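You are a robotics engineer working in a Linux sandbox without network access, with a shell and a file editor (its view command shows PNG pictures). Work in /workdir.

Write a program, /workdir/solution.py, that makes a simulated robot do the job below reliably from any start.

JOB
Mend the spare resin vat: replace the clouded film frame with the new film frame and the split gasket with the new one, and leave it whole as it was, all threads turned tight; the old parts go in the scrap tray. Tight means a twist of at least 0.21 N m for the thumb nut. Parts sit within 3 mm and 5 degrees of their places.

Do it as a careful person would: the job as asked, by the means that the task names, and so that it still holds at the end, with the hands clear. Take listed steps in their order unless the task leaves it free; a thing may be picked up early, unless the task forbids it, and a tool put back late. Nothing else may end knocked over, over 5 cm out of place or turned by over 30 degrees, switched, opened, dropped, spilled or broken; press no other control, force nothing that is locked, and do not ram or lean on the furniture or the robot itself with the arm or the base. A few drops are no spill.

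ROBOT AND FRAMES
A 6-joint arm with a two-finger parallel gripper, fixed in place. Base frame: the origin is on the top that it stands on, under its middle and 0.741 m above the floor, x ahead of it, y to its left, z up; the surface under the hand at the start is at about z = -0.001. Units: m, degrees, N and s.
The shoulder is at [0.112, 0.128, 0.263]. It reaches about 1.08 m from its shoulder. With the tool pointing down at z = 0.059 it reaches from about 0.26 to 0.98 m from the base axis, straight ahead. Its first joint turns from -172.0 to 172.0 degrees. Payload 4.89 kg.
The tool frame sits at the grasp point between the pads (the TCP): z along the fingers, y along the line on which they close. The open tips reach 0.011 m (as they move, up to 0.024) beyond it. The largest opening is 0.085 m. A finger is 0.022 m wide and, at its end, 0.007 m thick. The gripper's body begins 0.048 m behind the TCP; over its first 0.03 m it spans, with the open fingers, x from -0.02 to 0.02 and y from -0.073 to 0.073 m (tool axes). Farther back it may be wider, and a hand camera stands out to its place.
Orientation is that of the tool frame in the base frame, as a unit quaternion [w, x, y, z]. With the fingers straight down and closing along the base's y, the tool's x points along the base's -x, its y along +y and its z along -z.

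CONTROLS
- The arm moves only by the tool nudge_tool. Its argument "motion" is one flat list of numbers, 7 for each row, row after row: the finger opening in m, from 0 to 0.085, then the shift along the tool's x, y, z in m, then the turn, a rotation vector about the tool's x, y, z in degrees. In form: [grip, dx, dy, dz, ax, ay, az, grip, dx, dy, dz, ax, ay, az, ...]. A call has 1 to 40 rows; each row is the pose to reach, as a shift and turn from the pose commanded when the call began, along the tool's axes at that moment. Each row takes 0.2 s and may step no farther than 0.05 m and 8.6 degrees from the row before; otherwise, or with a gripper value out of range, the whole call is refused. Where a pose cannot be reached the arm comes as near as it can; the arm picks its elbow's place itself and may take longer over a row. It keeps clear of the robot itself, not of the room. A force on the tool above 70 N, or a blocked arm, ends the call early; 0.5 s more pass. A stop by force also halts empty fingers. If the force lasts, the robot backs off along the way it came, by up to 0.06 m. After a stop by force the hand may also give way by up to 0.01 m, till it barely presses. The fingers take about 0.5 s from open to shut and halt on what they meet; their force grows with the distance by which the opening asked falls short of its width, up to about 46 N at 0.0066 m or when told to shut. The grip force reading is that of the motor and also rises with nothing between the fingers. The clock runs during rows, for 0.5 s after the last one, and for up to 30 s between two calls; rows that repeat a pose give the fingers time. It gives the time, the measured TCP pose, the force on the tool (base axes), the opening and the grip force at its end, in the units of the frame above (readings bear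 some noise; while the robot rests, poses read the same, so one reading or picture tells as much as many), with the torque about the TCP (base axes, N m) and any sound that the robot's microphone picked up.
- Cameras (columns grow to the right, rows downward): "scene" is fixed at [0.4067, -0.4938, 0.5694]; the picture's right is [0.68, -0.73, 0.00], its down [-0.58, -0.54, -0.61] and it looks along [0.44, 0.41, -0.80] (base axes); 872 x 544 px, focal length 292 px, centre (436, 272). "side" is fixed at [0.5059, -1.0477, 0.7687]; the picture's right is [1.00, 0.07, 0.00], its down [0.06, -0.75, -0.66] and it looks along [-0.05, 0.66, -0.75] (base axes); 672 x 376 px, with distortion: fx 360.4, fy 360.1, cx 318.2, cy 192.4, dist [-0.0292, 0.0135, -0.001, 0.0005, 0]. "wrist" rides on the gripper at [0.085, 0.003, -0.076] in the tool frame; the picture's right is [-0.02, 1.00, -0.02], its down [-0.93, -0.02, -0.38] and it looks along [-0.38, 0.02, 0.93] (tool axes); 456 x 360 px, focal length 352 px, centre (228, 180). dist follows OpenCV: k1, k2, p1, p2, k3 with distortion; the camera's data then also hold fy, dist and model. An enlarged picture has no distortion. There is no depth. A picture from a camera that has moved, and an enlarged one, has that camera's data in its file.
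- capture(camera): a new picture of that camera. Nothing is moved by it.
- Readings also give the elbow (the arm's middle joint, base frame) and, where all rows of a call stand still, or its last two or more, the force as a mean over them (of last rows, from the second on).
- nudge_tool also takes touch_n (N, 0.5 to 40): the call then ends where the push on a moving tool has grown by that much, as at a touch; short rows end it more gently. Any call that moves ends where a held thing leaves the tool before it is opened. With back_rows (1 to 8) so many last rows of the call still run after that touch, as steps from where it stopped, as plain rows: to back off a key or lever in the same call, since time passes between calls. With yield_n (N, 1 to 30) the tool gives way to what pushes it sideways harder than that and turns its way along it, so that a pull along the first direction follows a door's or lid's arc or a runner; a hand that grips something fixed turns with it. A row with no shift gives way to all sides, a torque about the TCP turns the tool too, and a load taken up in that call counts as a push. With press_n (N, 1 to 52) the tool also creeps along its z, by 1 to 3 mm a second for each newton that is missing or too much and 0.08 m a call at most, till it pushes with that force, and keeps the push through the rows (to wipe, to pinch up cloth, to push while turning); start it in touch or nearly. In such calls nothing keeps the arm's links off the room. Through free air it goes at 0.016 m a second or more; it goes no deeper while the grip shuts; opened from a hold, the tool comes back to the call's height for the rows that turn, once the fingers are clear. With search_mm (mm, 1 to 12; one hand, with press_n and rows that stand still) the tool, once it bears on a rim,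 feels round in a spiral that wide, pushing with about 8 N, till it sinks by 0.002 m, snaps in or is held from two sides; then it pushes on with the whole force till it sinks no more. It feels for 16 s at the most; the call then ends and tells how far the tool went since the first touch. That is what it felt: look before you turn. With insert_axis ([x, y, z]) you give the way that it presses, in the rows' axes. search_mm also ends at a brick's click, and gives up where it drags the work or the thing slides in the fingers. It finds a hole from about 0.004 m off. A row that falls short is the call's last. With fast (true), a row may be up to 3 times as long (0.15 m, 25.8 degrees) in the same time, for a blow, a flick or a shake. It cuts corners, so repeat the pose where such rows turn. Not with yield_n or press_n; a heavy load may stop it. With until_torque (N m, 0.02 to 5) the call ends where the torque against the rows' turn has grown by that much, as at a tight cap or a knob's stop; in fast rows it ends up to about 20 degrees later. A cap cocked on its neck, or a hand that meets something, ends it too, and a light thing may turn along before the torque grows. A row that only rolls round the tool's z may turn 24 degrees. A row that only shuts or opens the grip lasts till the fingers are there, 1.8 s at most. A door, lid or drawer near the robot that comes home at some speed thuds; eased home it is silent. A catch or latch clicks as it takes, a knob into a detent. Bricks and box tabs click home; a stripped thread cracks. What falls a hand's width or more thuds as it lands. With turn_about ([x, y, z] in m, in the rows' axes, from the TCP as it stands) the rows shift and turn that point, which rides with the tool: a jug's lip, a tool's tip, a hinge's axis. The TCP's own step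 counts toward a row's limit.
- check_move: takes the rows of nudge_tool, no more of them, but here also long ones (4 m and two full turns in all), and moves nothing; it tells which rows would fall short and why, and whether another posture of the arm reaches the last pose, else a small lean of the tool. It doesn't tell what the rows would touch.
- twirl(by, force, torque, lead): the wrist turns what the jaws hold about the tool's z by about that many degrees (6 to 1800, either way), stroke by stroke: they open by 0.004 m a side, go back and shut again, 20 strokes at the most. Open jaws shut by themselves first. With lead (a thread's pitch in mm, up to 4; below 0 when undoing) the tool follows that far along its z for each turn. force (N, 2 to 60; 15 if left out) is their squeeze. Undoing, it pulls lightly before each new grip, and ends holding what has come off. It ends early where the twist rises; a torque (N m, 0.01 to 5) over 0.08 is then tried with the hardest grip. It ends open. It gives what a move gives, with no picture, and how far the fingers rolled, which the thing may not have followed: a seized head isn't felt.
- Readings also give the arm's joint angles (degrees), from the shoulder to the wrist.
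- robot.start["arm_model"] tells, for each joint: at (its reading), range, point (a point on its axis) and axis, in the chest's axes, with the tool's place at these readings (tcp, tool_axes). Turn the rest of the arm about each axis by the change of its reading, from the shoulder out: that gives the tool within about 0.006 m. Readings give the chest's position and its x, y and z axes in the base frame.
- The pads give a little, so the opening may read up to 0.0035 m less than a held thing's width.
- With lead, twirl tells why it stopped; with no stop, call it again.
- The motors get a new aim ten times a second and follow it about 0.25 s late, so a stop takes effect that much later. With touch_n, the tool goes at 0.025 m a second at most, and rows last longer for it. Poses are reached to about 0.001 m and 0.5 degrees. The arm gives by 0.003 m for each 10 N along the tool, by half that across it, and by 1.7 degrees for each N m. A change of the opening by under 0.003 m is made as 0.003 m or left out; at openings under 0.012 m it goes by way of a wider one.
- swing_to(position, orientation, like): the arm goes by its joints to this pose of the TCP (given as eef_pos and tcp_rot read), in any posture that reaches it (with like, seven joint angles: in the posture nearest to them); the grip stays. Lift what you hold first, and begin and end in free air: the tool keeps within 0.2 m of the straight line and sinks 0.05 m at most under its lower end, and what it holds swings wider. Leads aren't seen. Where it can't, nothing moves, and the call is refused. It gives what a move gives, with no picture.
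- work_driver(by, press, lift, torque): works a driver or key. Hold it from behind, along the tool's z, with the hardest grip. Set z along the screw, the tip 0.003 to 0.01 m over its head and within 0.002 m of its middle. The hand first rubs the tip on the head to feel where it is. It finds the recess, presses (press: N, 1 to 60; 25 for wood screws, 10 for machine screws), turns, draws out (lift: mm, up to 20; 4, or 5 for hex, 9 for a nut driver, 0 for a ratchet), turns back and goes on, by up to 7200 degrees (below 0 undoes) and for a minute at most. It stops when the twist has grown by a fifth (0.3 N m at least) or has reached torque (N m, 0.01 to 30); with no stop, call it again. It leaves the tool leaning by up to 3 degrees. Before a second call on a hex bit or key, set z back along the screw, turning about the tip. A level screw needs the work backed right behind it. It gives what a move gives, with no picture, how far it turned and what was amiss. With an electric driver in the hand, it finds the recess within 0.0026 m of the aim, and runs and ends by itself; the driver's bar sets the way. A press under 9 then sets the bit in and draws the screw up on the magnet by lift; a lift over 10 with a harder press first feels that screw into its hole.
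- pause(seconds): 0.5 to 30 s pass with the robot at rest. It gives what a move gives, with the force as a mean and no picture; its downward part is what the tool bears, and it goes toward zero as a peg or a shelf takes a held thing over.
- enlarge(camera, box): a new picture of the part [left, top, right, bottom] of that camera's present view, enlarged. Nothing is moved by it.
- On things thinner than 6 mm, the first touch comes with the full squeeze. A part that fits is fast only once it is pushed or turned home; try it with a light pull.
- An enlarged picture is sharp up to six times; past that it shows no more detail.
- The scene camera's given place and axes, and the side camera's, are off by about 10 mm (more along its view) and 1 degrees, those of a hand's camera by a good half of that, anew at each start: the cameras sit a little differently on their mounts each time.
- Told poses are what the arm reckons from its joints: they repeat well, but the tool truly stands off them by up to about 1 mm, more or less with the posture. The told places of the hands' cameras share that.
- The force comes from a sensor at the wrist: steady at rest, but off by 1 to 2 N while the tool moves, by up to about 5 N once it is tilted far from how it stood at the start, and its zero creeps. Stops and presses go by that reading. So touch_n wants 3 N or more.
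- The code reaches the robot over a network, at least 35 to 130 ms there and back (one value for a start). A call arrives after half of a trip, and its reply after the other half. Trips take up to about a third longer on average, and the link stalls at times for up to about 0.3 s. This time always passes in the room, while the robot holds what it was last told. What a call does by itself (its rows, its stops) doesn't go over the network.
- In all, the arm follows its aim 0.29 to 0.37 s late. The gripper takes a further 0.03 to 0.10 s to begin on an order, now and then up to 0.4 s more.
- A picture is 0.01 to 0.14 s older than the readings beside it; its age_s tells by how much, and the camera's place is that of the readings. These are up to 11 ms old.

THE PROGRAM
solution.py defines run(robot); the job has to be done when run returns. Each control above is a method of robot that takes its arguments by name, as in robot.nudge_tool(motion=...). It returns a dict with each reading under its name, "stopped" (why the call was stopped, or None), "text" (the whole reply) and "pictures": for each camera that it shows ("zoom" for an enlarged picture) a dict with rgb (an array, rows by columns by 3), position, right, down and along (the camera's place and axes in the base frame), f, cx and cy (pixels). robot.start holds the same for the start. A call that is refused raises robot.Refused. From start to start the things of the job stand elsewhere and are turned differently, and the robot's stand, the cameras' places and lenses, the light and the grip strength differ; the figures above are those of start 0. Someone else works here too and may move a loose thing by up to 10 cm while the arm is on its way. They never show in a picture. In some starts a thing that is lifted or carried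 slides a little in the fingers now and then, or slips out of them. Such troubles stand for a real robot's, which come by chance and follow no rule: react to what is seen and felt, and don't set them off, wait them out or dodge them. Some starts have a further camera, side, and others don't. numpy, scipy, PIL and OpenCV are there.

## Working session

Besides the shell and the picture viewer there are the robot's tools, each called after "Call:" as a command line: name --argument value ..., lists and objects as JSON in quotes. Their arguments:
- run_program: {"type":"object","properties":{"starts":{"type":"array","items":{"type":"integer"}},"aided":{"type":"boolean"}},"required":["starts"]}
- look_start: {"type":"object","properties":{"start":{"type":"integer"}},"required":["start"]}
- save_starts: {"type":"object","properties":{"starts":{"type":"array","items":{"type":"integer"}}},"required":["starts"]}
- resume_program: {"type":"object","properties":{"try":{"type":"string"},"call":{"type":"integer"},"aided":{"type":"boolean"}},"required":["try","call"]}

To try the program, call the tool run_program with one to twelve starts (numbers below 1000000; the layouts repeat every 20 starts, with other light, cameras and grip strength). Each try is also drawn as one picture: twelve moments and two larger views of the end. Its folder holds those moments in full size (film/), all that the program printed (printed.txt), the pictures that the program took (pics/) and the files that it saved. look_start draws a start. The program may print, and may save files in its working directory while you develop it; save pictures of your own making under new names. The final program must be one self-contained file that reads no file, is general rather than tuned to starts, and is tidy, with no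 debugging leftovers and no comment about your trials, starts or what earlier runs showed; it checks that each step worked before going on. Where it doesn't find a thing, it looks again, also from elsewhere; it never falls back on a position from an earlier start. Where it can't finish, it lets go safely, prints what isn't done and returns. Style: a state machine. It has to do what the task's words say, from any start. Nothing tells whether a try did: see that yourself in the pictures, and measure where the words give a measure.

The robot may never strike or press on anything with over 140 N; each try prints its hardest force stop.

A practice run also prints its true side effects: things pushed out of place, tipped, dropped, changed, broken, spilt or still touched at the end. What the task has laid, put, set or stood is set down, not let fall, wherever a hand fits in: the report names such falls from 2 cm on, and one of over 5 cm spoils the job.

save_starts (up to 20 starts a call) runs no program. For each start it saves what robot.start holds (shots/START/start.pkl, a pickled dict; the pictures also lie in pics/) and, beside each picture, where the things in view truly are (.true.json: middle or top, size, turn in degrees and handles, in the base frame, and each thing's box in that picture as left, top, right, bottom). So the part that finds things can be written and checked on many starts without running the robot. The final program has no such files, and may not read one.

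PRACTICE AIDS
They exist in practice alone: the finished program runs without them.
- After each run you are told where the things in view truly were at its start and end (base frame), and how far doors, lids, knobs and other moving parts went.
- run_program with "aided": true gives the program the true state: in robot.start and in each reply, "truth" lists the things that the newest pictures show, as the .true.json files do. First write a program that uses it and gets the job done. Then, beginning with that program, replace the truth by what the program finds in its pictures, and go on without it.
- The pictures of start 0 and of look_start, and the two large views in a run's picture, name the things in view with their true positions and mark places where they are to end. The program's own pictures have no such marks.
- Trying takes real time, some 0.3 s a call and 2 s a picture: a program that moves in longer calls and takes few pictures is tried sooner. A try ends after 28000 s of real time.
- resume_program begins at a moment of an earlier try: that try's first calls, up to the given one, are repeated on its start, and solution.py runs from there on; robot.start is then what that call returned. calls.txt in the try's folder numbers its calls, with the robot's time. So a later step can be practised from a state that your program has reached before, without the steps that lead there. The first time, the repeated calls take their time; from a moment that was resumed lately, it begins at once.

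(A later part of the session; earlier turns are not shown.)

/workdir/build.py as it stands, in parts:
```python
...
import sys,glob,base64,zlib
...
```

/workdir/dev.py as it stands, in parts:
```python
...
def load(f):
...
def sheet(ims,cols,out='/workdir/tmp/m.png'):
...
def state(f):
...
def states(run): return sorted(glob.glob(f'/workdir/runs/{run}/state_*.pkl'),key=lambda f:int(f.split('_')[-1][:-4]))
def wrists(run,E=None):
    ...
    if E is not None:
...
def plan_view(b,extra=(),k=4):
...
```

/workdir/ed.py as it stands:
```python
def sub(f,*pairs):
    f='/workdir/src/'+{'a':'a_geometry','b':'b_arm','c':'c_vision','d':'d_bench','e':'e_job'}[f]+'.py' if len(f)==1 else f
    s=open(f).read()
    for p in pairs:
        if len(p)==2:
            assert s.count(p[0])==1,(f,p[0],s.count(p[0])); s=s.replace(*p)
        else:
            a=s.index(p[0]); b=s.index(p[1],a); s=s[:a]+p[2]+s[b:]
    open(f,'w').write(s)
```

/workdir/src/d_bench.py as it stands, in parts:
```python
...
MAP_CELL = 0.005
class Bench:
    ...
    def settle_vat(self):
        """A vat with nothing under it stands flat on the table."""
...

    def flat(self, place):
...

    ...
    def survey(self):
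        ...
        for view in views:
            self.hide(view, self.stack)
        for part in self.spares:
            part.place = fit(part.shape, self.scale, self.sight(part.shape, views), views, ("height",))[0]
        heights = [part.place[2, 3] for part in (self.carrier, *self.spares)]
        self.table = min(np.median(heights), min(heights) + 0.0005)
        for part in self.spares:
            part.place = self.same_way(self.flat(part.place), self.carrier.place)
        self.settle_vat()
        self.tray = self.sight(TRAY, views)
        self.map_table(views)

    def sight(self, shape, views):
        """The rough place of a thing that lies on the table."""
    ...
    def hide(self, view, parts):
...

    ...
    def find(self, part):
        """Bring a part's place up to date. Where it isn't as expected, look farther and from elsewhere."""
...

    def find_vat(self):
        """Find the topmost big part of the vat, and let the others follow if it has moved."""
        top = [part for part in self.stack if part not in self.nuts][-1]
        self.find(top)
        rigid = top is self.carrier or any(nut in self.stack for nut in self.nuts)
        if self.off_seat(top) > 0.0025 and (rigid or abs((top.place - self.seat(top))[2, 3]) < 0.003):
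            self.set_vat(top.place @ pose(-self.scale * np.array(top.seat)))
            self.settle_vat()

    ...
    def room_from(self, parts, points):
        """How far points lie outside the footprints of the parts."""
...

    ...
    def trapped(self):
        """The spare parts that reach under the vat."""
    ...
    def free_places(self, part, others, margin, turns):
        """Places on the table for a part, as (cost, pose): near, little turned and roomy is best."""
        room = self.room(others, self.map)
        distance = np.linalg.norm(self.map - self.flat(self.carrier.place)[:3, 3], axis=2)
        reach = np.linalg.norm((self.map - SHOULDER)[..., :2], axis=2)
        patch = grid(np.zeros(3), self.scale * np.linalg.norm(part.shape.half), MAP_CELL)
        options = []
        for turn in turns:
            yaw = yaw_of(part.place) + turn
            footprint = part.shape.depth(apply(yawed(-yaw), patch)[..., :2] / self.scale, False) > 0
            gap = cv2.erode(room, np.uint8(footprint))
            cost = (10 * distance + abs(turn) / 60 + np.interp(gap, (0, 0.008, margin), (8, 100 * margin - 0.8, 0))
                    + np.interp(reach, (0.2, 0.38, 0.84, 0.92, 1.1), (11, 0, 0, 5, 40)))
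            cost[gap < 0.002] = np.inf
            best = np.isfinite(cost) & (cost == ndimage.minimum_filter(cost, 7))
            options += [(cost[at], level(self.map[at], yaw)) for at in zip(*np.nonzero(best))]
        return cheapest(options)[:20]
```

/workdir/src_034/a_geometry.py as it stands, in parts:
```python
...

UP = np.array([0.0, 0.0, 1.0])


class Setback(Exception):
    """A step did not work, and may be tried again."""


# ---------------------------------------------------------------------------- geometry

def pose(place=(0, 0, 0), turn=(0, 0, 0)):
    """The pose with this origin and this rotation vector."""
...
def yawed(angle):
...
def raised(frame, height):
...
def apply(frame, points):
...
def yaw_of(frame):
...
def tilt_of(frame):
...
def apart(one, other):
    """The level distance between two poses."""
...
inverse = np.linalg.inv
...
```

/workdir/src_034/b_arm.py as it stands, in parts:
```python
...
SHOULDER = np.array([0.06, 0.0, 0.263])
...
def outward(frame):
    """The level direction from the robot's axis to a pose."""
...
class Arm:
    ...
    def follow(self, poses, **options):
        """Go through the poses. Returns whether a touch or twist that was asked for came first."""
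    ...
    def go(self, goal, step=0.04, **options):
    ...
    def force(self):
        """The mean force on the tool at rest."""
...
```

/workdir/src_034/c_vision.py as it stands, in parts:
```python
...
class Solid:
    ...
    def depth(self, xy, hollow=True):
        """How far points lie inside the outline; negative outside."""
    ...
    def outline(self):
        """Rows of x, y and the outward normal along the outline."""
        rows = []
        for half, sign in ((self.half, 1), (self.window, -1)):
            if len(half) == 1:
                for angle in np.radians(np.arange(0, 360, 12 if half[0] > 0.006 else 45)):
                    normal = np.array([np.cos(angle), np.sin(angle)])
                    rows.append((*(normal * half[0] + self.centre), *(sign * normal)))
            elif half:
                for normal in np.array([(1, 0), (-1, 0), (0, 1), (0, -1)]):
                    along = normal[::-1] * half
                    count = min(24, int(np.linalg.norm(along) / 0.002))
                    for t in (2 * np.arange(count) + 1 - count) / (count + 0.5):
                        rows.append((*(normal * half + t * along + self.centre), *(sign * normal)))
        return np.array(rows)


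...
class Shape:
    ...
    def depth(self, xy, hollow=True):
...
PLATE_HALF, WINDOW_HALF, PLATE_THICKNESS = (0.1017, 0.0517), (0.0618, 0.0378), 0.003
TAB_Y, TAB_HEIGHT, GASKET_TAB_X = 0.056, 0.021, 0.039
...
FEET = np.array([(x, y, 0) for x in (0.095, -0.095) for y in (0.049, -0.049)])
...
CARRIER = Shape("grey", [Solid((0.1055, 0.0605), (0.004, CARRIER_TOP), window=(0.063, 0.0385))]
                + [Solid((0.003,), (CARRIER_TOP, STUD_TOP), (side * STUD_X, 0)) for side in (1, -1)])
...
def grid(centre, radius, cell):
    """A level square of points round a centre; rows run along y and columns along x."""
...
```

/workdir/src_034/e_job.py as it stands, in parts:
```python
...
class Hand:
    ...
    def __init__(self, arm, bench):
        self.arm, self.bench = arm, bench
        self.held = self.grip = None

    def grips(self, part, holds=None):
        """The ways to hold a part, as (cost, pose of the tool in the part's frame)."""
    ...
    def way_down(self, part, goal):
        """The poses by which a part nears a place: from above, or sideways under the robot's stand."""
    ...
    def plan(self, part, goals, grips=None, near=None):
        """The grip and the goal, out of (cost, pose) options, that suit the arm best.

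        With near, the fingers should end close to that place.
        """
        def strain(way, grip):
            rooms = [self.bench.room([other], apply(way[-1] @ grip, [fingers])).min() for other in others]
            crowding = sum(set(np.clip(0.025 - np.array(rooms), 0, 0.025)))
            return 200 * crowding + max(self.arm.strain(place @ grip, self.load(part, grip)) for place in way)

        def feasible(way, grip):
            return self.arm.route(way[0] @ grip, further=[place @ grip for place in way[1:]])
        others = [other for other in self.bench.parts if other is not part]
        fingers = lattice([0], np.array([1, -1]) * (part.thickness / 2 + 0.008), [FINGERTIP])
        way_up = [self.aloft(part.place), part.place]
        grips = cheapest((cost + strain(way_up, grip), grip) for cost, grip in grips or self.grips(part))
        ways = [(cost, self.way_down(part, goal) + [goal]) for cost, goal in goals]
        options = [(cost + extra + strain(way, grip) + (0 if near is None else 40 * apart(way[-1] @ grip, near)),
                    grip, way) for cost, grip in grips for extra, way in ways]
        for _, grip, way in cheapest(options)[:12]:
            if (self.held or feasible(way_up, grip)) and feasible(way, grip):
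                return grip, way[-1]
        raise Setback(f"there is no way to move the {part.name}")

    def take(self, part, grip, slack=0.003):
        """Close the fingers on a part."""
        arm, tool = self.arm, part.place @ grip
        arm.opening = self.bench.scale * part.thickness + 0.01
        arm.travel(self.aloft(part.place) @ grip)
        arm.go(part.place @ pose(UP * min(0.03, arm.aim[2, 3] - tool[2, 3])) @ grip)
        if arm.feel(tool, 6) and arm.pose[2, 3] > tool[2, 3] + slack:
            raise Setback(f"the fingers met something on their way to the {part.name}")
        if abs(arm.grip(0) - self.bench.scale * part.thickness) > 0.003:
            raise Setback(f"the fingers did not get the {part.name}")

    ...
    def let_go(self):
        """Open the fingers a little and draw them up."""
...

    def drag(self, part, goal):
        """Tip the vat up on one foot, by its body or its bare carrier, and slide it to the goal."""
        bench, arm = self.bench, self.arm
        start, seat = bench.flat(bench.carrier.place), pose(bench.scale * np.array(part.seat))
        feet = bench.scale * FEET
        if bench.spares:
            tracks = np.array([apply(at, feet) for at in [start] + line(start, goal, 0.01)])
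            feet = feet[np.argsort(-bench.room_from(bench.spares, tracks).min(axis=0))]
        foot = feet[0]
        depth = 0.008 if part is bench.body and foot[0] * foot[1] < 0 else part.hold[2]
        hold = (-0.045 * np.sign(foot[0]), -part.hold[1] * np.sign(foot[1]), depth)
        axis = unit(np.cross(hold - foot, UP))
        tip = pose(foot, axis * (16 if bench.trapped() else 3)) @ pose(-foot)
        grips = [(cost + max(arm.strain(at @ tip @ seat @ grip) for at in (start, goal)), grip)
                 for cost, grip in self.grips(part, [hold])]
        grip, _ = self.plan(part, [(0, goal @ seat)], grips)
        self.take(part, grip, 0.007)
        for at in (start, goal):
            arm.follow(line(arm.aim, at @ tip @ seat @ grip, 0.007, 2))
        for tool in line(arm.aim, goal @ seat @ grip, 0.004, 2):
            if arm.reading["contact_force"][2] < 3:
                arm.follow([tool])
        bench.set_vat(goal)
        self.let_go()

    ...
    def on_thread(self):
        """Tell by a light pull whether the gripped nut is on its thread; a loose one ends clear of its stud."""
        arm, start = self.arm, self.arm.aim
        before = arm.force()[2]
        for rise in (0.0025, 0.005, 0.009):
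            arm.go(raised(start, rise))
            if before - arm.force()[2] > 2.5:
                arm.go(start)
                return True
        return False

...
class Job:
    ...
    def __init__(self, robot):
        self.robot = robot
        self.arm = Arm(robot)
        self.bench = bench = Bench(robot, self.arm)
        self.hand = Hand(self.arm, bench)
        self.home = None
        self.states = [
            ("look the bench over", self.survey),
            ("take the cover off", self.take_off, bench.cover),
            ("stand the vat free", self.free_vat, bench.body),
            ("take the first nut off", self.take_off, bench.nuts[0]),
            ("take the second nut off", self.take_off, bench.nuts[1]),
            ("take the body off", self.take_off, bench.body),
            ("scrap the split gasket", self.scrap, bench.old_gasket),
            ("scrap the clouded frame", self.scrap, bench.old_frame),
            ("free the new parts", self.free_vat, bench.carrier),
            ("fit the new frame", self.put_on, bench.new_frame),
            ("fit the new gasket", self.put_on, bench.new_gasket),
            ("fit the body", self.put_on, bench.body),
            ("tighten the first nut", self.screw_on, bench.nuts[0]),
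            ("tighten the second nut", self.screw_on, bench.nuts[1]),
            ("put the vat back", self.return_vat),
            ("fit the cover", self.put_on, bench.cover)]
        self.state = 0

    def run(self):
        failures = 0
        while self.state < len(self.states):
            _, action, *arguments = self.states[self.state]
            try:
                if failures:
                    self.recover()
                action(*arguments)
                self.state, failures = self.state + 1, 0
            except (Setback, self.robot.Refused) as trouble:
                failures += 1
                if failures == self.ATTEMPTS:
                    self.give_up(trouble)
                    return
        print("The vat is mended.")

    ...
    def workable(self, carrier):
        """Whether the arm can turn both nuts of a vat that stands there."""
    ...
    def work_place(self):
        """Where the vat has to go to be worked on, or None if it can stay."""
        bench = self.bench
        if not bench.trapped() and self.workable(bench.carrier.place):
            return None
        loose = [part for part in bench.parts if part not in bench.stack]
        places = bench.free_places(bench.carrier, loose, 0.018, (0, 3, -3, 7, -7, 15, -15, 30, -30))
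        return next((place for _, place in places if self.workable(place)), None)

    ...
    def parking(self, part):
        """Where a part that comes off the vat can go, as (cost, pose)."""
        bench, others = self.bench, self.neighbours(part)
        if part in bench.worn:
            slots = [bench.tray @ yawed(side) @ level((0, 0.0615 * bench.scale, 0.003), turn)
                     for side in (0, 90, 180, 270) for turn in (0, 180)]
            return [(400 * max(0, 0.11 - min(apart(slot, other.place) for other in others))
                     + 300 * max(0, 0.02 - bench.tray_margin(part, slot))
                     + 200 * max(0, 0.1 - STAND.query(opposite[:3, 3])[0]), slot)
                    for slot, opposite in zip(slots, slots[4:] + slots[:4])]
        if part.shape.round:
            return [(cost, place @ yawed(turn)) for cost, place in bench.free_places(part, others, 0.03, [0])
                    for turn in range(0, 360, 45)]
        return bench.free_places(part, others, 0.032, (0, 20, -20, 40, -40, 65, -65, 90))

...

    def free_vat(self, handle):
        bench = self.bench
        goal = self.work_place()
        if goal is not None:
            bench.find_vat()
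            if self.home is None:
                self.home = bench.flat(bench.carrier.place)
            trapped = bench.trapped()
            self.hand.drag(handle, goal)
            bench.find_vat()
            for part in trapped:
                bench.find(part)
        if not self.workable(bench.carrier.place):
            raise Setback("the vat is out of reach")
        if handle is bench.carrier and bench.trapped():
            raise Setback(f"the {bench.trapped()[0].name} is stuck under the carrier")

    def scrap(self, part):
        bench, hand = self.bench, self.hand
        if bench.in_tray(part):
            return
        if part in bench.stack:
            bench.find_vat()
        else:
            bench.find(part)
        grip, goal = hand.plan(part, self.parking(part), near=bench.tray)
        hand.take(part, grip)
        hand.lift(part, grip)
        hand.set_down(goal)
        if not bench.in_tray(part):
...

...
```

```bash
cd /workdir && python3 - <<'E'
from ed import sub
sub('e',
("""        self.held = self.grip = None
""","""        self.held = self.grip = None
        self.tare = 0.0
"""),
("""        arm.go(part.place @ pose(UP * min(0.03, arm.aim[2, 3] - tool[2, 3])) @ grip)
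""","""        arm.go(part.place @ pose(UP * min(0.03, arm.aim[2, 3] - tool[2, 3])) @ grip)
        self.tare = arm.force()[2]
"""),
("""        before = arm.force()[2]
        for rise in (0.0025, 0.005, 0.009):
            arm.go(raised(start, rise))
            if before - arm.force()[2] > 2.5:
""","""        for rise in (0.0025, 0.004, 0.006, 0.009):
            arm.go(raised(start, rise))
            if self.tare - arm.force()[2] > 3:
"""),
("    def drag(self, part, goal):","        start, seat = bench.flat",'''    def ease(self, part):
        """Wiggle a plate that lies under one of the vat's feet towards the foot's nearest way out."""
        bench, arm = self.bench, self.arm
        bars = part.shape.solids[0]
        feet = apply(inverse(part.place) @ bench.carrier.place, bench.scale * FEET)[:, :2] / bench.scale
        foot = max(feet, key=bars.depth)
        tabs = [(side * part.hold[0], side * TAB_Y, 0.005) for side in (1, -1)]
        tabs = [tab for tab in tabs
                if bench.room_from([bench.carrier], apply(part.place, bench.scale * np.array(tab))) > 0.01]
        if bars.depth(foot) < -0.005 or not tabs:
            return
        way_out = min(SIDES, key=lambda side: bars.depth(foot - 0.004 * side))
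        grip, _ = self.plan(part, [(0, part.place)], self.grips(part, tabs))
        self.take(part, grip)
        part.place = arm.aim @ inverse(grip)
        for _ in range(5):
            part.place = part.place @ pose((*(0.004 * way_out), 0))
            arm.follow([part.place @ grip @ yawed(turn) for turn in 4 * (4, 8, 4, 0, -4, -8, -4, 0)])
        self.let_go()

    def drag(self, goal):
        """Tip the vat up on one foot by its body, and slide it to the goal."""
        bench, arm, part = self.bench, self.arm, self.bench.body
'''),
("""            ("stand the vat free", self.free_vat, bench.body),
""","""            ("stand the vat free", self.free_vat),
"""),
("""            ("free the new parts", self.free_vat, bench.carrier),
""",""),
("    def free_vat(self, handle):","    def scrap(",'''    def free_vat(self):
        bench, spares = self.bench, self.bench.trapped()
        if not spares and self.workable(bench.carrier.place):
            return
        bench.find_vat(spares)
        if self.home is None:
            self.home = bench.flat(bench.carrier.place)
        if self.failures or tilt_of(bench.carrier.place) > 2.5:
            for part in bench.trapped():
                with suppress(NoWay):
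                    self.hand.ease(part)
            bench.find_vat(spares)
        goal = self.work_place()
        if goal is not None:
            self.hand.drag(goal)
            bench.find_vat(spares)
        if bench.trapped():
            raise Setback(f"the {bench.trapped()[0].name} is stuck under the vat")
        if not self.workable(bench.carrier.place):
            raise Setback("the vat is out of reach")

'''),
("        self.state = 0\n","        self.state = self.failures = 0\n"),
("        failures = 0\n        while","        while"),
("                if failures:\n","                if self.failures:\n"),
("self.state, failures = self.state + 1, 0","self.state, self.failures = self.state + 1, 0"),
("                failures += 1\n                if failures ==","                self.failures += 1\n                if self.failures =="),
("(0, 3, -3, 7, -7, 15, -15, 30, -30))","(0, 3, 7, 15, 30, 45, 60))"),
("(0, 20, -20, 40, -40, 65, -65, 90))","(0, 20, 40, 65, 90))"),
("""        raise Setback(f"there is no way to move""","""        raise NoWay(f"there is no way to move"""),
)
sub('a',('''may be tried again."""
''','''may be tried again."""


class NoWay(Setback):
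    """The arm cannot get at a part; nothing was moved."""
'''),
("""UP = np.array([0.0, 0.0, 1.0])
""","""UP = np.array([0.0, 0.0, 1.0])
SIDES = np.array([(1, 0), (-1, 0), (0, 1), (0, -1)])
"""))
sub('c',("np.array([(1, 0), (-1, 0), (0, 1), (0, -1)])","SIDES"))
sub('d',("        for turn in turns:\n","        for turn in {*turns, *(-turn for turn in turns)}:\n"),
("""    def find_vat(self):
        \"\"\"Find the topmost big part of the vat, and let the others follow if it has moved.\"\"\"
""","""    def find_vat(self, spares=()):
        \"\"\"Find the vat by its topmost big part, and then the spares that may have moved with it.\"\"\"
"""),
("""            self.settle_vat()

    def off_seat""","""            self.settle_vat()
        for part in spares:
            self.find(part)

    def off_seat"""))
E
cat > tmp/pall.py <<'E'
from dev import *
import multiprocessing as mp
def one(r):
    j=state(states(r)[1]); b=j.bench; h=j.hand; t=time.time(); w=j.work_place()
    P=lambda p:None if p is None else (*(p[:2,3]*1000).round().astype(int).tolist(),round(yaw_of(p)))
    o=f"{r} t{tilt_of(b.carrier.place):.1f} {P(b.carrier.place)} -> {P(w)}"
    for part in (b.cover,b.body):
        op=j.parking(part); o+=f" | {len(op)}"
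        for c,p in op[:1]:
            s=[max(j.arm.strain(w@g,h.load(part,g)) for w in h.way_down(part,p)+[p])+k for k,g in h.grips(part)]
            o+=f" {c:.1f} {P(p)} s{min(s):.1f}"
    return o+f" {time.time()-t:.1f}s"
R=sys.argv[1:] or ['031_start7']+[os.path.basename(d) for d in sorted(glob.glob('runs/03[34]_*'))]
for r in R: print(one(r))
E
./py tmp/pall.py
```

```text
031_start7 t1.4 (344, -839, 44) -> (344, -654, -1) | 20 16.3 (-11, -939, 24) s5.6 | 20 4.2 (114, -654, 4) s1.5 1.2s
033_start42 t1.1 (288, 600, 81) -> (268, 545, 81) | 20 4.2 (393, 545, 81) s2.7 | 20 1.5 (143, 640, 81) s0.0 1.1s
033_start43 t0.8 (518, 29, 10) -> (608, 39, 10) | 20 9.4 (63, 374, -55) s0.0 | 20 1.8 (603, 189, 10) s0.0 1.1s
033_start45 t1.1 (500, -124, 171) -> (555, -124, 171) | 20 3.2 (630, 121, 171) s0.7 | 20 1.6 (580, 11, 171) s0.0 1.2s
033_start46 t0.0 (634, 363, 44) -> None | 20 2.1 (499, 203, 44) s0.4 | 20 1.4 (544, 468, 44) s0.0 0.5s
033_start48 t1.2 (283, -506, 133) -> (313, -541, 133) | 20 2.2 (98, -396, 133) s0.0 | 20 2.4 (423, -416, 93) s0.0 1.2s
033_start49 t1.0 (767, 6, 154) -> (687, 41, 154) | 20 3.1 (892, 76, 154) s0.0 | 20 2.6 (662, -109, 134) s1.5 1.1s
033_start51 t3.0 (325, 78, 152) -> (560, 118, 152) | 20 3.9 (80, 383, 152) s0.0 | 20 2.9 (515, 303, 152) s0.0 1.3s
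033_start52 t5.6 (170, 412, 61) -> (215, 502, 61) | 20 3.0 (85, 522, 61) s1.8 | 20 1.4 (295, 347, 61) s0.0 1.3s
033_start53 t0.0 (161, -665, 119) -> None | 20 4.3 (336, -765, 99) s0.0 | 20 1.4 (276, -590, 119) s0.0 0.5s
033_start55 t4.8 (360, -761, 94) -> (415, -656, 94) | 20 11.8 (65, -326, 29) s3.2 | 20 6.5 (90, -611, 114) s2.6 1.3s
033_start56 t0.0 (111, 731, 59) -> None | 20 6.7 (-54, 606, 39) s0.0 | 20 1.5 (221, 631, 59) s0.0 0.5s
033_start59 t0.0 (394, -533, 104) -> None | 20 3.0 (149, -638, 104) s0.6 | 20 1.4 (254, -553, 104) s0.0 0.5s
034_start62 t1.2 (287, 600, 81) -> (272, 545, 81) | 20 3.5 (392, 545, 81) s2.5 | 20 1.5 (147, 645, 81) s0.0 1.2s
034_start70 t0.0 (590, 155, 39) -> None | 20 3.3 (450, 370, 39) s0.7 | 20 1.4 (525, 280, 39) s0.0 0.5s
034_start71 t2.8 (325, 78, 152) -> (560, 118, 152) | 20 3.9 (80, 383, 152) s0.0 | 20 2.9 (510, 303, 152) s0.0 1.3s
034_start72 t5.2 (172, 412, 61) -> (217, 502, 61) | 20 3.0 (92, 532, 61) s1.8 | 20 1.4 (297, 347, 61) s0.0 1.2s
034_start73 t0.0 (160, -665, 119) -> None | 20 4.3 (335, -765, 99) s0.0 | 20 1.4 (275, -590, 119) s0.0 0.5s
034_start74 t0.0 (630, 142, 168) -> None | 20 3.3 (835, 167, 168) s0.0 | 20 1.4 (600, 7, 168) s0.0 0.4s
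034_start75 t4.8 (360, -762, 94) -> (415, -657, 94) | 20 12.0 (75, -317, 29) s2.7 | 20 7.7 (75, -617, 94) s2.6 1.4s
034_start77 t0.0 (621, 143, 21) -> None | 20 2.1 (556, 263, 21) s0.0 | 20 1.4 (666, 8, 21) s0.0 0.5s
034_start78 t0.0 (119, -628, 120) -> None | 20 1.3 (4, -698, 120) s0.0 | 20 1.4 (244, -573, 120) s0.0 0.5s
034_start92 t5.0 (171, 412, 60) -> (221, 502, 60) | 20 2.7 (96, 537, 60) s1.7 | 20 1.4 (296, 347, 60) s0.0 1.3s
034_start95 t4.5 (360, -762, 94) -> (415, -657, 94) | 20 12.2 (75, -312, 29) s2.7 | 20 7.7 (75, -617, 94) s2.6 1.4s
```

```bash
cd /workdir && python3 - <<'E'
from ed import sub
sub('d',("        self.map_table(views)\n","        self.map_table(views, np.append(above[:2], self.table))\n"),
("def map_table(self, views):","def map_table(self, views, centre):"),
("grid(self.flat(self.carrier.place)[:3, 3], 0.55, MAP_CELL)","grid(centre, 0.6, MAP_CELL)"),
("    def trapped(self):",'''    def vat_cocked(self):
        """Whether one of the vat's feet is higher than a plate under it would put it."""
        return apply(self.carrier.place, self.scale * FEET)[:, 2].max() > self.table + 2 * PLATE_THICKNESS

    def trapped(self):'''))
sub('e',("tilt_of(bench.carrier.place) > 2.5:","bench.vat_cocked():"))
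E
cat > tmp/p7b.py <<'E'
from dev import *
for d in sorted(glob.glob('runs/03[34]_*')):
    b=state(states(os.path.basename(d))[1]).bench; print(d[-2:],round(1000*(apply(b.carrier.place,b.scale*FEET)[:,2].max()-b.table),1),end='; ')
ims=[]
for r in ('031_start7','034_start75'):
    j=state(states(r)[1]); b=j.bench; h=j.hand
    vs=wrists(r,b.mount_error)[1:19]
    for v in vs: v.hide(b.leaflet); b.hide(v,b.stack)
    c=b.cover.place; above=SHOULDER*(1,1,0)+np.clip(apart(c,pose(SHOULDER)),.45,.7)*outward(c)
    b.map_table(vs,np.append(above[:2],b.table))
    ex=[(CARRIER,j.work_place())]
    for part in (b.body,b.cover):
      print(part.name)
      for c,p in j.parking(part)[:3]:
        s=[max(j.arm.strain(w@g,h.load(part,g)) for w in h.way_down(part,p)+[p])+k for k,g in h.grips(part)]
        print('  ',round(c,1),p[:2,3],round(yaw_of(p)),round(min(s),1))
      ex+=[(part.shape,p) for c,p in j.parking(part)[:1]]
    ims.append(plan_view(b,ex,2))
sheet(ims,2)
E
./py tmp/p7b.py
```

```text
42 2.6; 43 1.9; 45 3.0; 46 0.0; 48 3.1; 49 1.9; 51 14.7; 52 5.3; 53 0.0; 55 17.5; 56 0.0; 59 0.0; 62 2.5; 70 0.0; 71 14.3; 72 8.2; 73 0.0; 74 0.0; 75 17.7; 77 0.0; 78 0.0; 92 7.6; 95 16.4; vat body
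   4.3 [ 0.1136 -0.6533] 4 1.6
   4.4 [ 0.1036 -0.6383] 24 1.9
   5.0 [ 0.1136 -0.6233] -21 1.4
dust cover
   7.7 [ 0.3736 -0.2133] 84 0.0
   8.0 [ 0.3636 -0.2283] 4 0.0
   8.3 [ 0.3586 -0.2083] 64 0.0
vat body
   7.7 [ 0.0725 -0.6159] 94 2.6
   7.9 [ 0.0925 -0.6159] 114 2.5
   8.0 [ 0.1125 -0.6259] 134 2.3
dust cover
   8.8 [ 0.3875 -0.1709] 94 0.0
   10.4 [ 0.3725 -0.1809] 114 0.0
   10.6 [ 0.3675 -0.1609] 74 0.0
```

View /workdir/tmp/m.png

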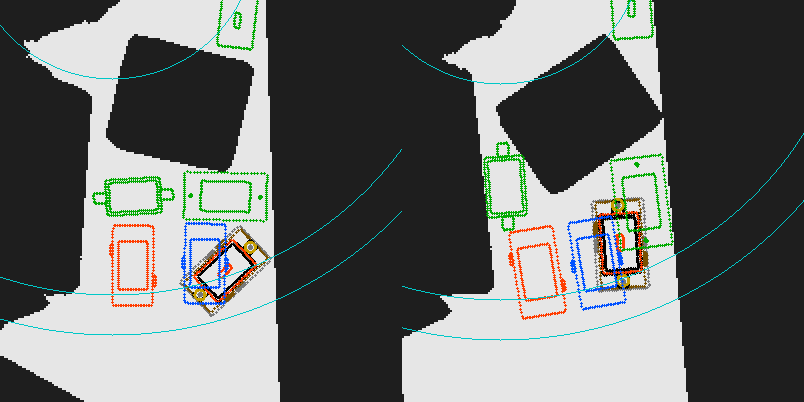

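```bash
cd /workdir && python3 - <<'E'
from ed import sub
sub('d',("self.table + 2 * PLATE_THICKNESS","self.table + 1.5 * PLATE_THICKNESS"))
sub('e',("0.008 if part is bench.body and foot[0]","0.008 if foot[0]"))
E
python3 build.py
```

```text
1562 lines
```

Call:
run_program --starts '[101,107,127,111,112,132,115,135]'

```text
start 101: the program ran to its end; ended at 1021 s after 730 calls; force stops 0; side effects: none; picture: runs/041_start101/film.png
truly, at the start (base frame, m): vat carrier middle [0.358, -0.32, 0.028], turned -46.0 degrees; new film frame middle [0.225, -0.281, 0.008], turned -34.0 degrees; new gasket middle [0.309, -0.157, 0.01], turned -34.0 degrees; vat body middle [0.358, -0.32, 0.031], turned -46.0 degrees; dust cover middle [0.358, -0.32, 0.054], turned -46.0 degrees; thumb nut middle [0.297, -0.258, 0.056], turned -46.0 degrees; thumb nut middle [0.42, -0.383, 0.056], turned -30.0 degrees; clouded film frame middle [0.358, -0.32, 0.019], turned -46.0 degrees; split gasket middle [0.358, -0.32, 0.022], turned -46.0 degrees; scrap tray top [0.697, -0.574, 0.002], turned -38.0 degrees
truly, at the end (base frame, m): vat carrier middle [0.429, -0.254, 0.028], turned -29.0 degrees; new film frame middle [0.217, -0.284, 0.008], turned -43.0 degrees; new gasket middle [0.335, -0.112, 0.009], turned -17.0 degrees; vat body middle [0.429, -0.255, 0.03], turned -29.0 degrees; dust cover middle [0.322, -0.462, 0.01], turned -45.0 degrees; thumb nut middle [0.352, -0.212, 0.055], turned -29.0 degrees; thumb nut middle [0.506, -0.297, 0.056], turned -13.0 degrees; clouded film frame middle [0.429, -0.254, 0.018], turned -29.0 degrees; split gasket middle [0.429, -0.254, 0.021], turned -29.0 degrees; scrap tray top [0.697, -0.574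, 0.002], turned -38.0 degrees; leaflet middle [0.669, -0.109, 0.136], turned -44.0 degrees
Stopped: the new gasket is stuck under the vat. Not done: stand the vat free, take the first nut off, take the second nut off, take the body off, scrap the split gasket, scrap the clouded frame, fit the new frame, fit the new gasket, fit the body, tighten the first nut, tighten the second nut, put the vat back, fit the cover.
['172:the new gasket is stuck under the vat', '320:the new gasket is stuck under the vat', '466:the new gasket is stuck under the vat', '601:the new gasket is stuck under the vat', '728:the new gasket is stuck under the vat']

start 107: the program ran to its end; ended at 786 s after 541 calls; force stops 0; side effects: none; picture: runs/041_start107/film.png
truly, at the start (base frame, m): vat carrier middle [0.344, -0.841, 0.034], turned 43.0 degrees; new film frame middle [0.293, -0.821, 0.009], turned 89.0 degrees; new gasket middle [0.113, -0.826, 0.008], turned 90.0 degrees; vat body middle [0.344, -0.84, 0.038], turned 43.0 degrees; dust cover middle [0.343, -0.84, 0.061], turned 43.0 degrees; thumb nut middle [0.279, -0.9, 0.061], turned -114.0 degrees; thumb nut middle [0.405, -0.781, 0.065], turned 47.0 degrees; clouded film frame middle [0.346, -0.841, 0.028], turned 43.0 degrees; split gasket middle [0.345, -0.841, 0.03], turned 43.0 degrees; scrap tray top [0.237, -0.434, 0.002], turned -104.0 degrees; leaflet middle [-0.104, -0.616, 0.141], turned 86.0 degrees
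truly, at the end (base frame, m): vat carrier middle [0.109, -0.632, 0.033], turned -4.0 degrees; new film frame middle [0.088, -0.605, 0.009], turned 25.0 degrees; new gasket middle [0.103, -0.834, 0.008], turned 96.0 degrees; vat body middle [0.11, -0.631, 0.037], turned -4.0 degrees; dust cover middle [0.364, -0.229, 0.01], turned 3.0 degrees; thumb nut middle [0.022, -0.624, 0.06], turned -145.0 degrees; thumb nut middle [0.195, -0.636, 0.064], turned -142.0 degrees; clouded film frame middle [0.11, -0.632, 0.026], turned -4.0 degrees; split gasket middle [0.11, -0.632, 0.029], turned -4.0 degrees; scrap tray top [0.242, -0.402, 0.002], turned -108.0 degrees
Stopped: the new frame is not to be seen. Not done: stand the vat free, take the first nut off, take the second nut off, take the body off, scrap the split gasket, scrap the clouded frame, fit the new frame, fit the new gasket, fit the body, tighten the first nut, tighten the second nut, put the vat back, fit the cover.
['226:the new frame is stuck under the vat', '363:the new frame is stuck under the vat', '386:the fingers met something on their way to the new ', '409:the fingers met something on their way to the new ', '539:the new frame is not to be seen']

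start 127: the program ran to its end; ended at 726 s after 533 calls; force stops 0; side effects: vat scrap was pushed out of place; picture: runs/041_start127/film.png
truly, at the start (base frame, m): vat carrier middle [0.344, -0.841, 0.034], turned 43.0 degrees; new film frame middle [0.293, -0.821, 0.009], turned 89.0 degrees; new gasket middle [0.113, -0.826, 0.008], turned 90.0 degrees; vat body middle [0.344, -0.84, 0.038], turned 43.0 degrees; dust cover middle [0.343, -0.84, 0.061], turned 43.0 degrees; thumb nut middle [0.279, -0.9, 0.061], turned -114.0 degrees; thumb nut middle [0.405, -0.781, 0.065], turned 47.0 degrees; clouded film frame middle [0.346, -0.841, 0.028], turned 43.0 degrees; split gasket middle [0.345, -0.841, 0.03], turned 43.0 degrees; scrap tray top [0.237, -0.434, 0.002], turned -104.0 degrees; scrap tray middle [0.237, -0.434, 0.014], turned -104.0 degrees
truly, at the end (base frame, m): vat carrier middle [0.306, -0.863, 0.03], turned -108.0 degrees; new film frame middle [0.336, -0.846, 0.009], turned -82.0 degrees; new gasket middle [0.159, -1.002, 0.008], turned 63.0 degrees; vat body middle [0.306, -0.864, 0.037], turned -108.0 degrees; dust cover middle [0.376, -0.202, 0.01], turned 75.0 degrees; thumb nut middle [0.335, -0.781, 0.061], turned -129.0 degrees; thumb nut middle [0.281, -0.945, 0.062], turned 49.0 degrees; clouded film frame middle [0.305, -0.863, 0.026], turned -108.0 degrees; split gasket middle [0.306, -0.863, 0.029], turned -108.0 degrees; scrap tray top [0.096, -0.283, 0.002], turned -133.0 degrees
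Stopped: the vat body is not to be seen. Not done: take the first nut off, take the second nut off, take the body off, scrap the split gasket, scrap the clouded frame, fit the new frame, fit the new gasket, fit the body, tighten the first nut, tighten the second nut, put the vat back, fit the cover.
['232:the new frame is not to be seen', '294:the fingers lost the thumb nut', '384:the fingers lost the thumb nut', '474:stopped in row 15: the held thing left the tool; t', '502:the vat body is not to be seen', '531:the vat body is not to be seen']

start 111: the program ran to its end; ended at 1299 s after 826 calls; force stops 0; side effects: none; picture: runs/041_start111/film.png
truly, at the start (base frame, m): vat carrier middle [0.324, 0.08, 0.039], turned -28.0 degrees; new film frame middle [0.312, 0.129, 0.01], turned 10.0 degrees; new gasket middle [0.287, 0.276, 0.01], turned 9.0 degrees; vat body middle [0.324, 0.08, 0.043], turned -27.0 degrees; dust cover middle [0.325, 0.081, 0.067], turned -28.0 degrees; thumb nut middle [0.242, 0.125, 0.066], turned 35.0 degrees; thumb nut middle [0.404, 0.039, 0.072], turned -28.0 degrees; clouded film frame middle [0.324, 0.079, 0.031], turned -27.0 degrees; split gasket middle [0.324, 0.079, 0.034], turned -27.0 degrees; scrap tray top [0.817, 0.278, 0.003], turned -5.0 degrees; leaflet middle [0.43, 0.535, 0.141], turned 10.0 degrees
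truly, at the end (base frame, m): vat carrier middle [0.542, 0.209, 0.03], turned -22.0 degrees; new film frame middle [0.542, 0.209, 0.021], turned 158.0 degrees; new gasket middle [0.543, 0.209, 0.024], turned -22.0 degrees; vat body middle [0.542, 0.21, 0.032], turned -22.0 degrees; dust cover middle [0.038, 0.38, 0.012], turned -8.0 degrees; thumb nut middle [0.457, 0.244, 0.059], turned 106.0 degrees; thumb nut middle [0.628, 0.175, 0.059], turned 87.0 degrees; clouded film frame middle [0.812, 0.215, 0.014], turned -6.0 degrees; split gasket middle [0.824, 0.341, 0.014], turned 174.0 degrees; scrap tray top [0.817, 0.278, 0.003], turned -5.0 degrees; leaflet middle [0.43, 0.535, 0.141], turned 10.0 degrees; scrap tray middle [0.817, 0.278, 0.014], turned -5.0 degrees
                  ~~~~~~~^^
  File "solution.py", line 1278, in run
    action(*arguments)
    ~~~~~~^^^^^^^^^^^^
  File "solution.py", line 1510, in g
    try: r = f(*a, **k)
             ~^^^^^^^^^
  File "solution.py", line 1463, in return_vat
    self.hand.drag(bench.body, self.home)
    ~~~~~~~~~~~~~~^^^^^^^^^^^^^^^^^^^^^^^
TypeError: Hand.drag() takes 2 positional arguments but 3 were given

['121:the fingers met something on their way to the new ', '145:the fingers met something on their way to the new ', '169:the fingers met something on their way to the new ']

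start 112: the program ran to its end; ended at 1275 s after 996 calls; force stops 0; side effects: none; picture: runs/041_start112/film.png
truly, at the start (base frame, m): vat carrier middle [0.183, 0.398, 0.036], turned 60.0 degrees; new film frame middle [0.129, 0.283, 0.015], turned 64.0 degrees; new gasket middle [-0.006, 0.352, 0.011], turned 60.0 degrees; vat body middle [0.182, 0.399, 0.038], turned 60.0 degrees; dust cover middle [0.18, 0.401, 0.061], turned 60.0 degrees; thumb nut middle [0.136, 0.322, 0.065], turned 24.0 degrees; thumb nut middle [0.227, 0.478, 0.064], turned -63.0 degrees; clouded film frame middle [0.183, 0.398, 0.026], turned 60.0 degrees; split gasket middle [0.183, 0.399, 0.029], turned 60.0 degrees; scrap tray top [0.449, 0.762, 0.004], turned 37.0 degrees
truly, at the end (base frame, m): vat carrier middle [0.21, 0.5, 0.031], turned 64.0 degrees; new film frame middle [0.211, 0.501, 0.021], turned 64.0 degrees; new gasket middle [0.211, 0.5, 0.024], turned 64.0 degrees; vat body middle [0.211, 0.5, 0.033], turned 64.0 degrees; dust cover middle [-0.14, 0.423, 0.013], turned 81.0 degrees; thumb nut middle [0.171, 0.419, 0.059], turned -106.0 degrees; thumb nut middle [0.25, 0.581, 0.059], turned 150.0 degrees; clouded film frame middle [0.486, 0.714, 0.015], turned 37.0 degrees; split gasket middle [0.411, 0.814, 0.015], turned 37.0 degrees; scrap tray top [0.449, 0.763, 0.004], turned 37.0 degrees; leaflet middle [0.083, 0.824, 0.128], turned 59.0 degrees; scrap tray middle [0.449, 0.763, 0.016], turned 37.0 degrees
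                  ~~~~~~~^^
  File "solution.py", line 1278, in run
    action(*arguments)
    ~~~~~~^^^^^^^^^^^^
  File "solution.py", line 1510, in g
    try: r = f(*a, **k)
             ~^^^^^^^^^
  File "solution.py", line 1463, in return_vat
    self.hand.drag(bench.body, self.home)
    ~~~~~~~~~~~~~~^^^^^^^^^^^^^^^^^^^^^^^
TypeError: Hand.drag() takes 2 positional arguments but 3 were given

['167:the arm fell short', '702:stopped in row 11: the held thing left the tool; t']

start 132: the program ran to its end; ended at 1210 s after 950 calls; force stops 1, the hardest at 70 N; side effects: none; picture: runs/041_start132/film.png
truly, at the start (base frame, m): vat carrier middle [0.183, 0.398, 0.036], turned 59.0 degrees; new film frame middle [0.128, 0.283, 0.015], turned 63.0 degrees; new gasket middle [-0.006, 0.352, 0.011], turned 60.0 degrees; vat body middle [0.182, 0.399, 0.038], turned 59.0 degrees; dust cover middle [0.18, 0.401, 0.061], turned 59.0 degrees; thumb nut middle [0.135, 0.322, 0.065], turned 23.0 degrees; thumb nut middle [0.227, 0.477, 0.064], turned -64.0 degrees; clouded film frame middle [0.183, 0.398, 0.026], turned 59.0 degrees; split gasket middle [0.183, 0.398, 0.029], turned 59.0 degrees; scrap tray top [0.449, 0.762, 0.004], turned 37.0 degrees; leaflet middle [0.083, 0.824, 0.128], turned 59.0 degrees
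truly, at the end (base frame, m): vat carrier middle [0.219, 0.496, 0.031], turned 68.0 degrees; new film frame middle [0.219, 0.495, 0.021], turned 68.0 degrees; new gasket middle [0.218, 0.497, 0.024], turned 68.0 degrees; vat body middle [0.218, 0.496, 0.033], turned 68.0 degrees; dust cover middle [-0.146, 0.438, 0.013], turned 100.0 degrees; thumb nut middle [0.184, 0.412, 0.059], turned -101.0 degrees; thumb nut middle [0.253, 0.579, 0.059], turned 92.0 degrees; clouded film frame middle [0.485, 0.715, 0.015], turned 37.0 degrees; split gasket middle [0.41, 0.813, 0.015], turned 37.0 degrees; scrap tray top [0.449, 0.763, 0.004], turned 37.0 degrees; leaflet middle [0.083, 0.824, 0.128], turned 59.0 degrees; scrap tray middle [0.449, 0.763, 0.016], turned 37.0 degrees
                  ~~~~~~~^^
  File "solution.py", line 1278, in run
    action(*arguments)
    ~~~~~~^^^^^^^^^^^^
  File "solution.py", line 1510, in g
    try: r = f(*a, **k)
             ~^^^^^^^^^
  File "solution.py", line 1463, in return_vat
    self.hand.drag(bench.body, self.home)
    ~~~~~~~~~~~~~~^^^^^^^^^^^^^^^^^^^^^^^
TypeError: Hand.drag() takes 2 positional arguments but 3 were given

['137:stopped in row 19: the force on the tool passed it']

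start 115: the program ran to its end; ended at 1098 s after 710 calls; force stops 0; side effects: none; picture: runs/041_start115/film.png
truly, at the start (base frame, m): vat carrier middle [0.359, -0.758, 0.037], turned 94.0 degrees; new film frame middle [0.3, -0.806, 0.008], turned 99.0 degrees; new gasket middle [0.152, -0.83, 0.008], turned 99.0 degrees; vat body middle [0.359, -0.759, 0.041], turned 94.0 degrees; dust cover middle [0.359, -0.757, 0.066], turned 94.0 degrees; thumb nut middle [0.366, -0.851, 0.076], turned 24.0 degrees; thumb nut middle [0.353, -0.661, 0.06], turned -178.0 degrees; clouded film frame middle [0.359, -0.76, 0.028], turned 94.0 degrees; split gasket middle [0.359, -0.759, 0.031], turned 94.0 degrees; scrap tray top [0.261, -0.444, 0.001], turned -56.0 degrees; scrap tray middle [0.261, -0.444, 0.012], turned -56.0 degrees; leaflet middle [-0.077, -0.565, 0.128], turned 97.0 degrees
truly, at the end (base frame, m): vat carrier middle [0.407, -0.655, 0.029], turned 97.0 degrees; new film frame middle [0.406, -0.656, 0.019], turned 97.0 degrees; new gasket middle [0.406, -0.655, 0.022], turned 97.0 degrees; vat body middle [0.406, -0.656, 0.032], turned 97.0 degrees; dust cover middle [0.384, -0.166, 0.011], turned 94.0 degrees; thumb nut middle [0.418, -0.75, 0.059], turned -28.0 degrees; thumb nut middle [0.395, -0.561, 0.059], turned 161.0 degrees; clouded film frame middle [0.206, -0.483, 0.012], turned -56.0 degrees; split gasket middle [0.315, -0.408, 0.012], turned 124.0 degrees; scrap tray top [0.261, -0.444, 0.001], turned -56.0 degrees; scrap tray middle [0.261, -0.444, 0.012], turned -56.0 degrees
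                  ~~~~~~~^^
  File "solution.py", line 1278, in run
    action(*arguments)
    ~~~~~~^^^^^^^^^^^^
  File "solution.py", line 1510, in g
    try: r = f(*a, **k)
             ~^^^^^^^^^
  File "solution.py", line 1463, in return_vat
    self.hand.drag(bench.body, self.home)
    ~~~~~~~~~~~~~~^^^^^^^^^^^^^^^^^^^^^^^
TypeError: Hand.drag() takes 2 positional arguments but 3 were given

start 135: the program ran to its end; ended at 1096 s after 711 calls; force stops 0; side effects: none; picture: runs/041_start135/film.png
truly, at the start (base frame, m): vat carrier middle [0.359, -0.758, 0.037], turned 94.0 degrees; new film frame middle [0.3, -0.806, 0.008], turned 99.0 degrees; new gasket middle [0.152, -0.83, 0.008], turned 99.0 degrees; vat body middle [0.359, -0.759, 0.041], turned 94.0 degrees; dust cover middle [0.359, -0.757, 0.066], turned 94.0 degrees; thumb nut middle [0.366, -0.851, 0.076], turned 24.0 degrees; thumb nut middle [0.353, -0.661, 0.06], turned -178.0 degrees; clouded film frame middle [0.359, -0.76, 0.028], turned 94.0 degrees; split gasket middle [0.359, -0.759, 0.031], turned 94.0 degrees; scrap tray top [0.262, -0.444, 0.001], turned -56.0 degrees; scrap tray middle [0.262, -0.444, 0.012], turned -56.0 degrees
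truly, at the end (base frame, m): vat carrier middle [0.408, -0.658, 0.029], turned 97.0 degrees; new film frame middle [0.408, -0.659, 0.019], turned 97.0 degrees; new gasket middle [0.408, -0.658, 0.022], turned 97.0 degrees; vat body middle [0.408, -0.659, 0.032], turned 97.0 degrees; dust cover middle [0.385, -0.168, 0.011], turned 94.0 degrees; thumb nut middle [0.42, -0.753, 0.059], turned 46.0 degrees; thumb nut middle [0.397, -0.563, 0.059], turned 157.0 degrees; clouded film frame middle [0.207, -0.483, 0.012], turned -56.0 degrees; split gasket middle [0.316, -0.408, 0.012], turned 124.0 degrees; scrap tray top [0.262, -0.444, 0.001], turned -56.0 degrees; scrap tray middle [0.262, -0.444, 0.012], turned -56.0 degrees
                  ~~~~~~~^^
  File "solution.py", line 1278, in run
    action(*arguments)
    ~~~~~~^^^^^^^^^^^^
  File "solution.py", line 1510, in g
    try: r = f(*a, **k)
             ~^^^^^^^^^
  File "solution.py", line 1463, in return_vat
    self.hand.drag(bench.body, self.home)
    ~~~~~~~~~~~~~~^^^^^^^^^^^^^^^^^^^^^^^
TypeError: Hand.drag() takes 2 positional arguments but 3 were given
```

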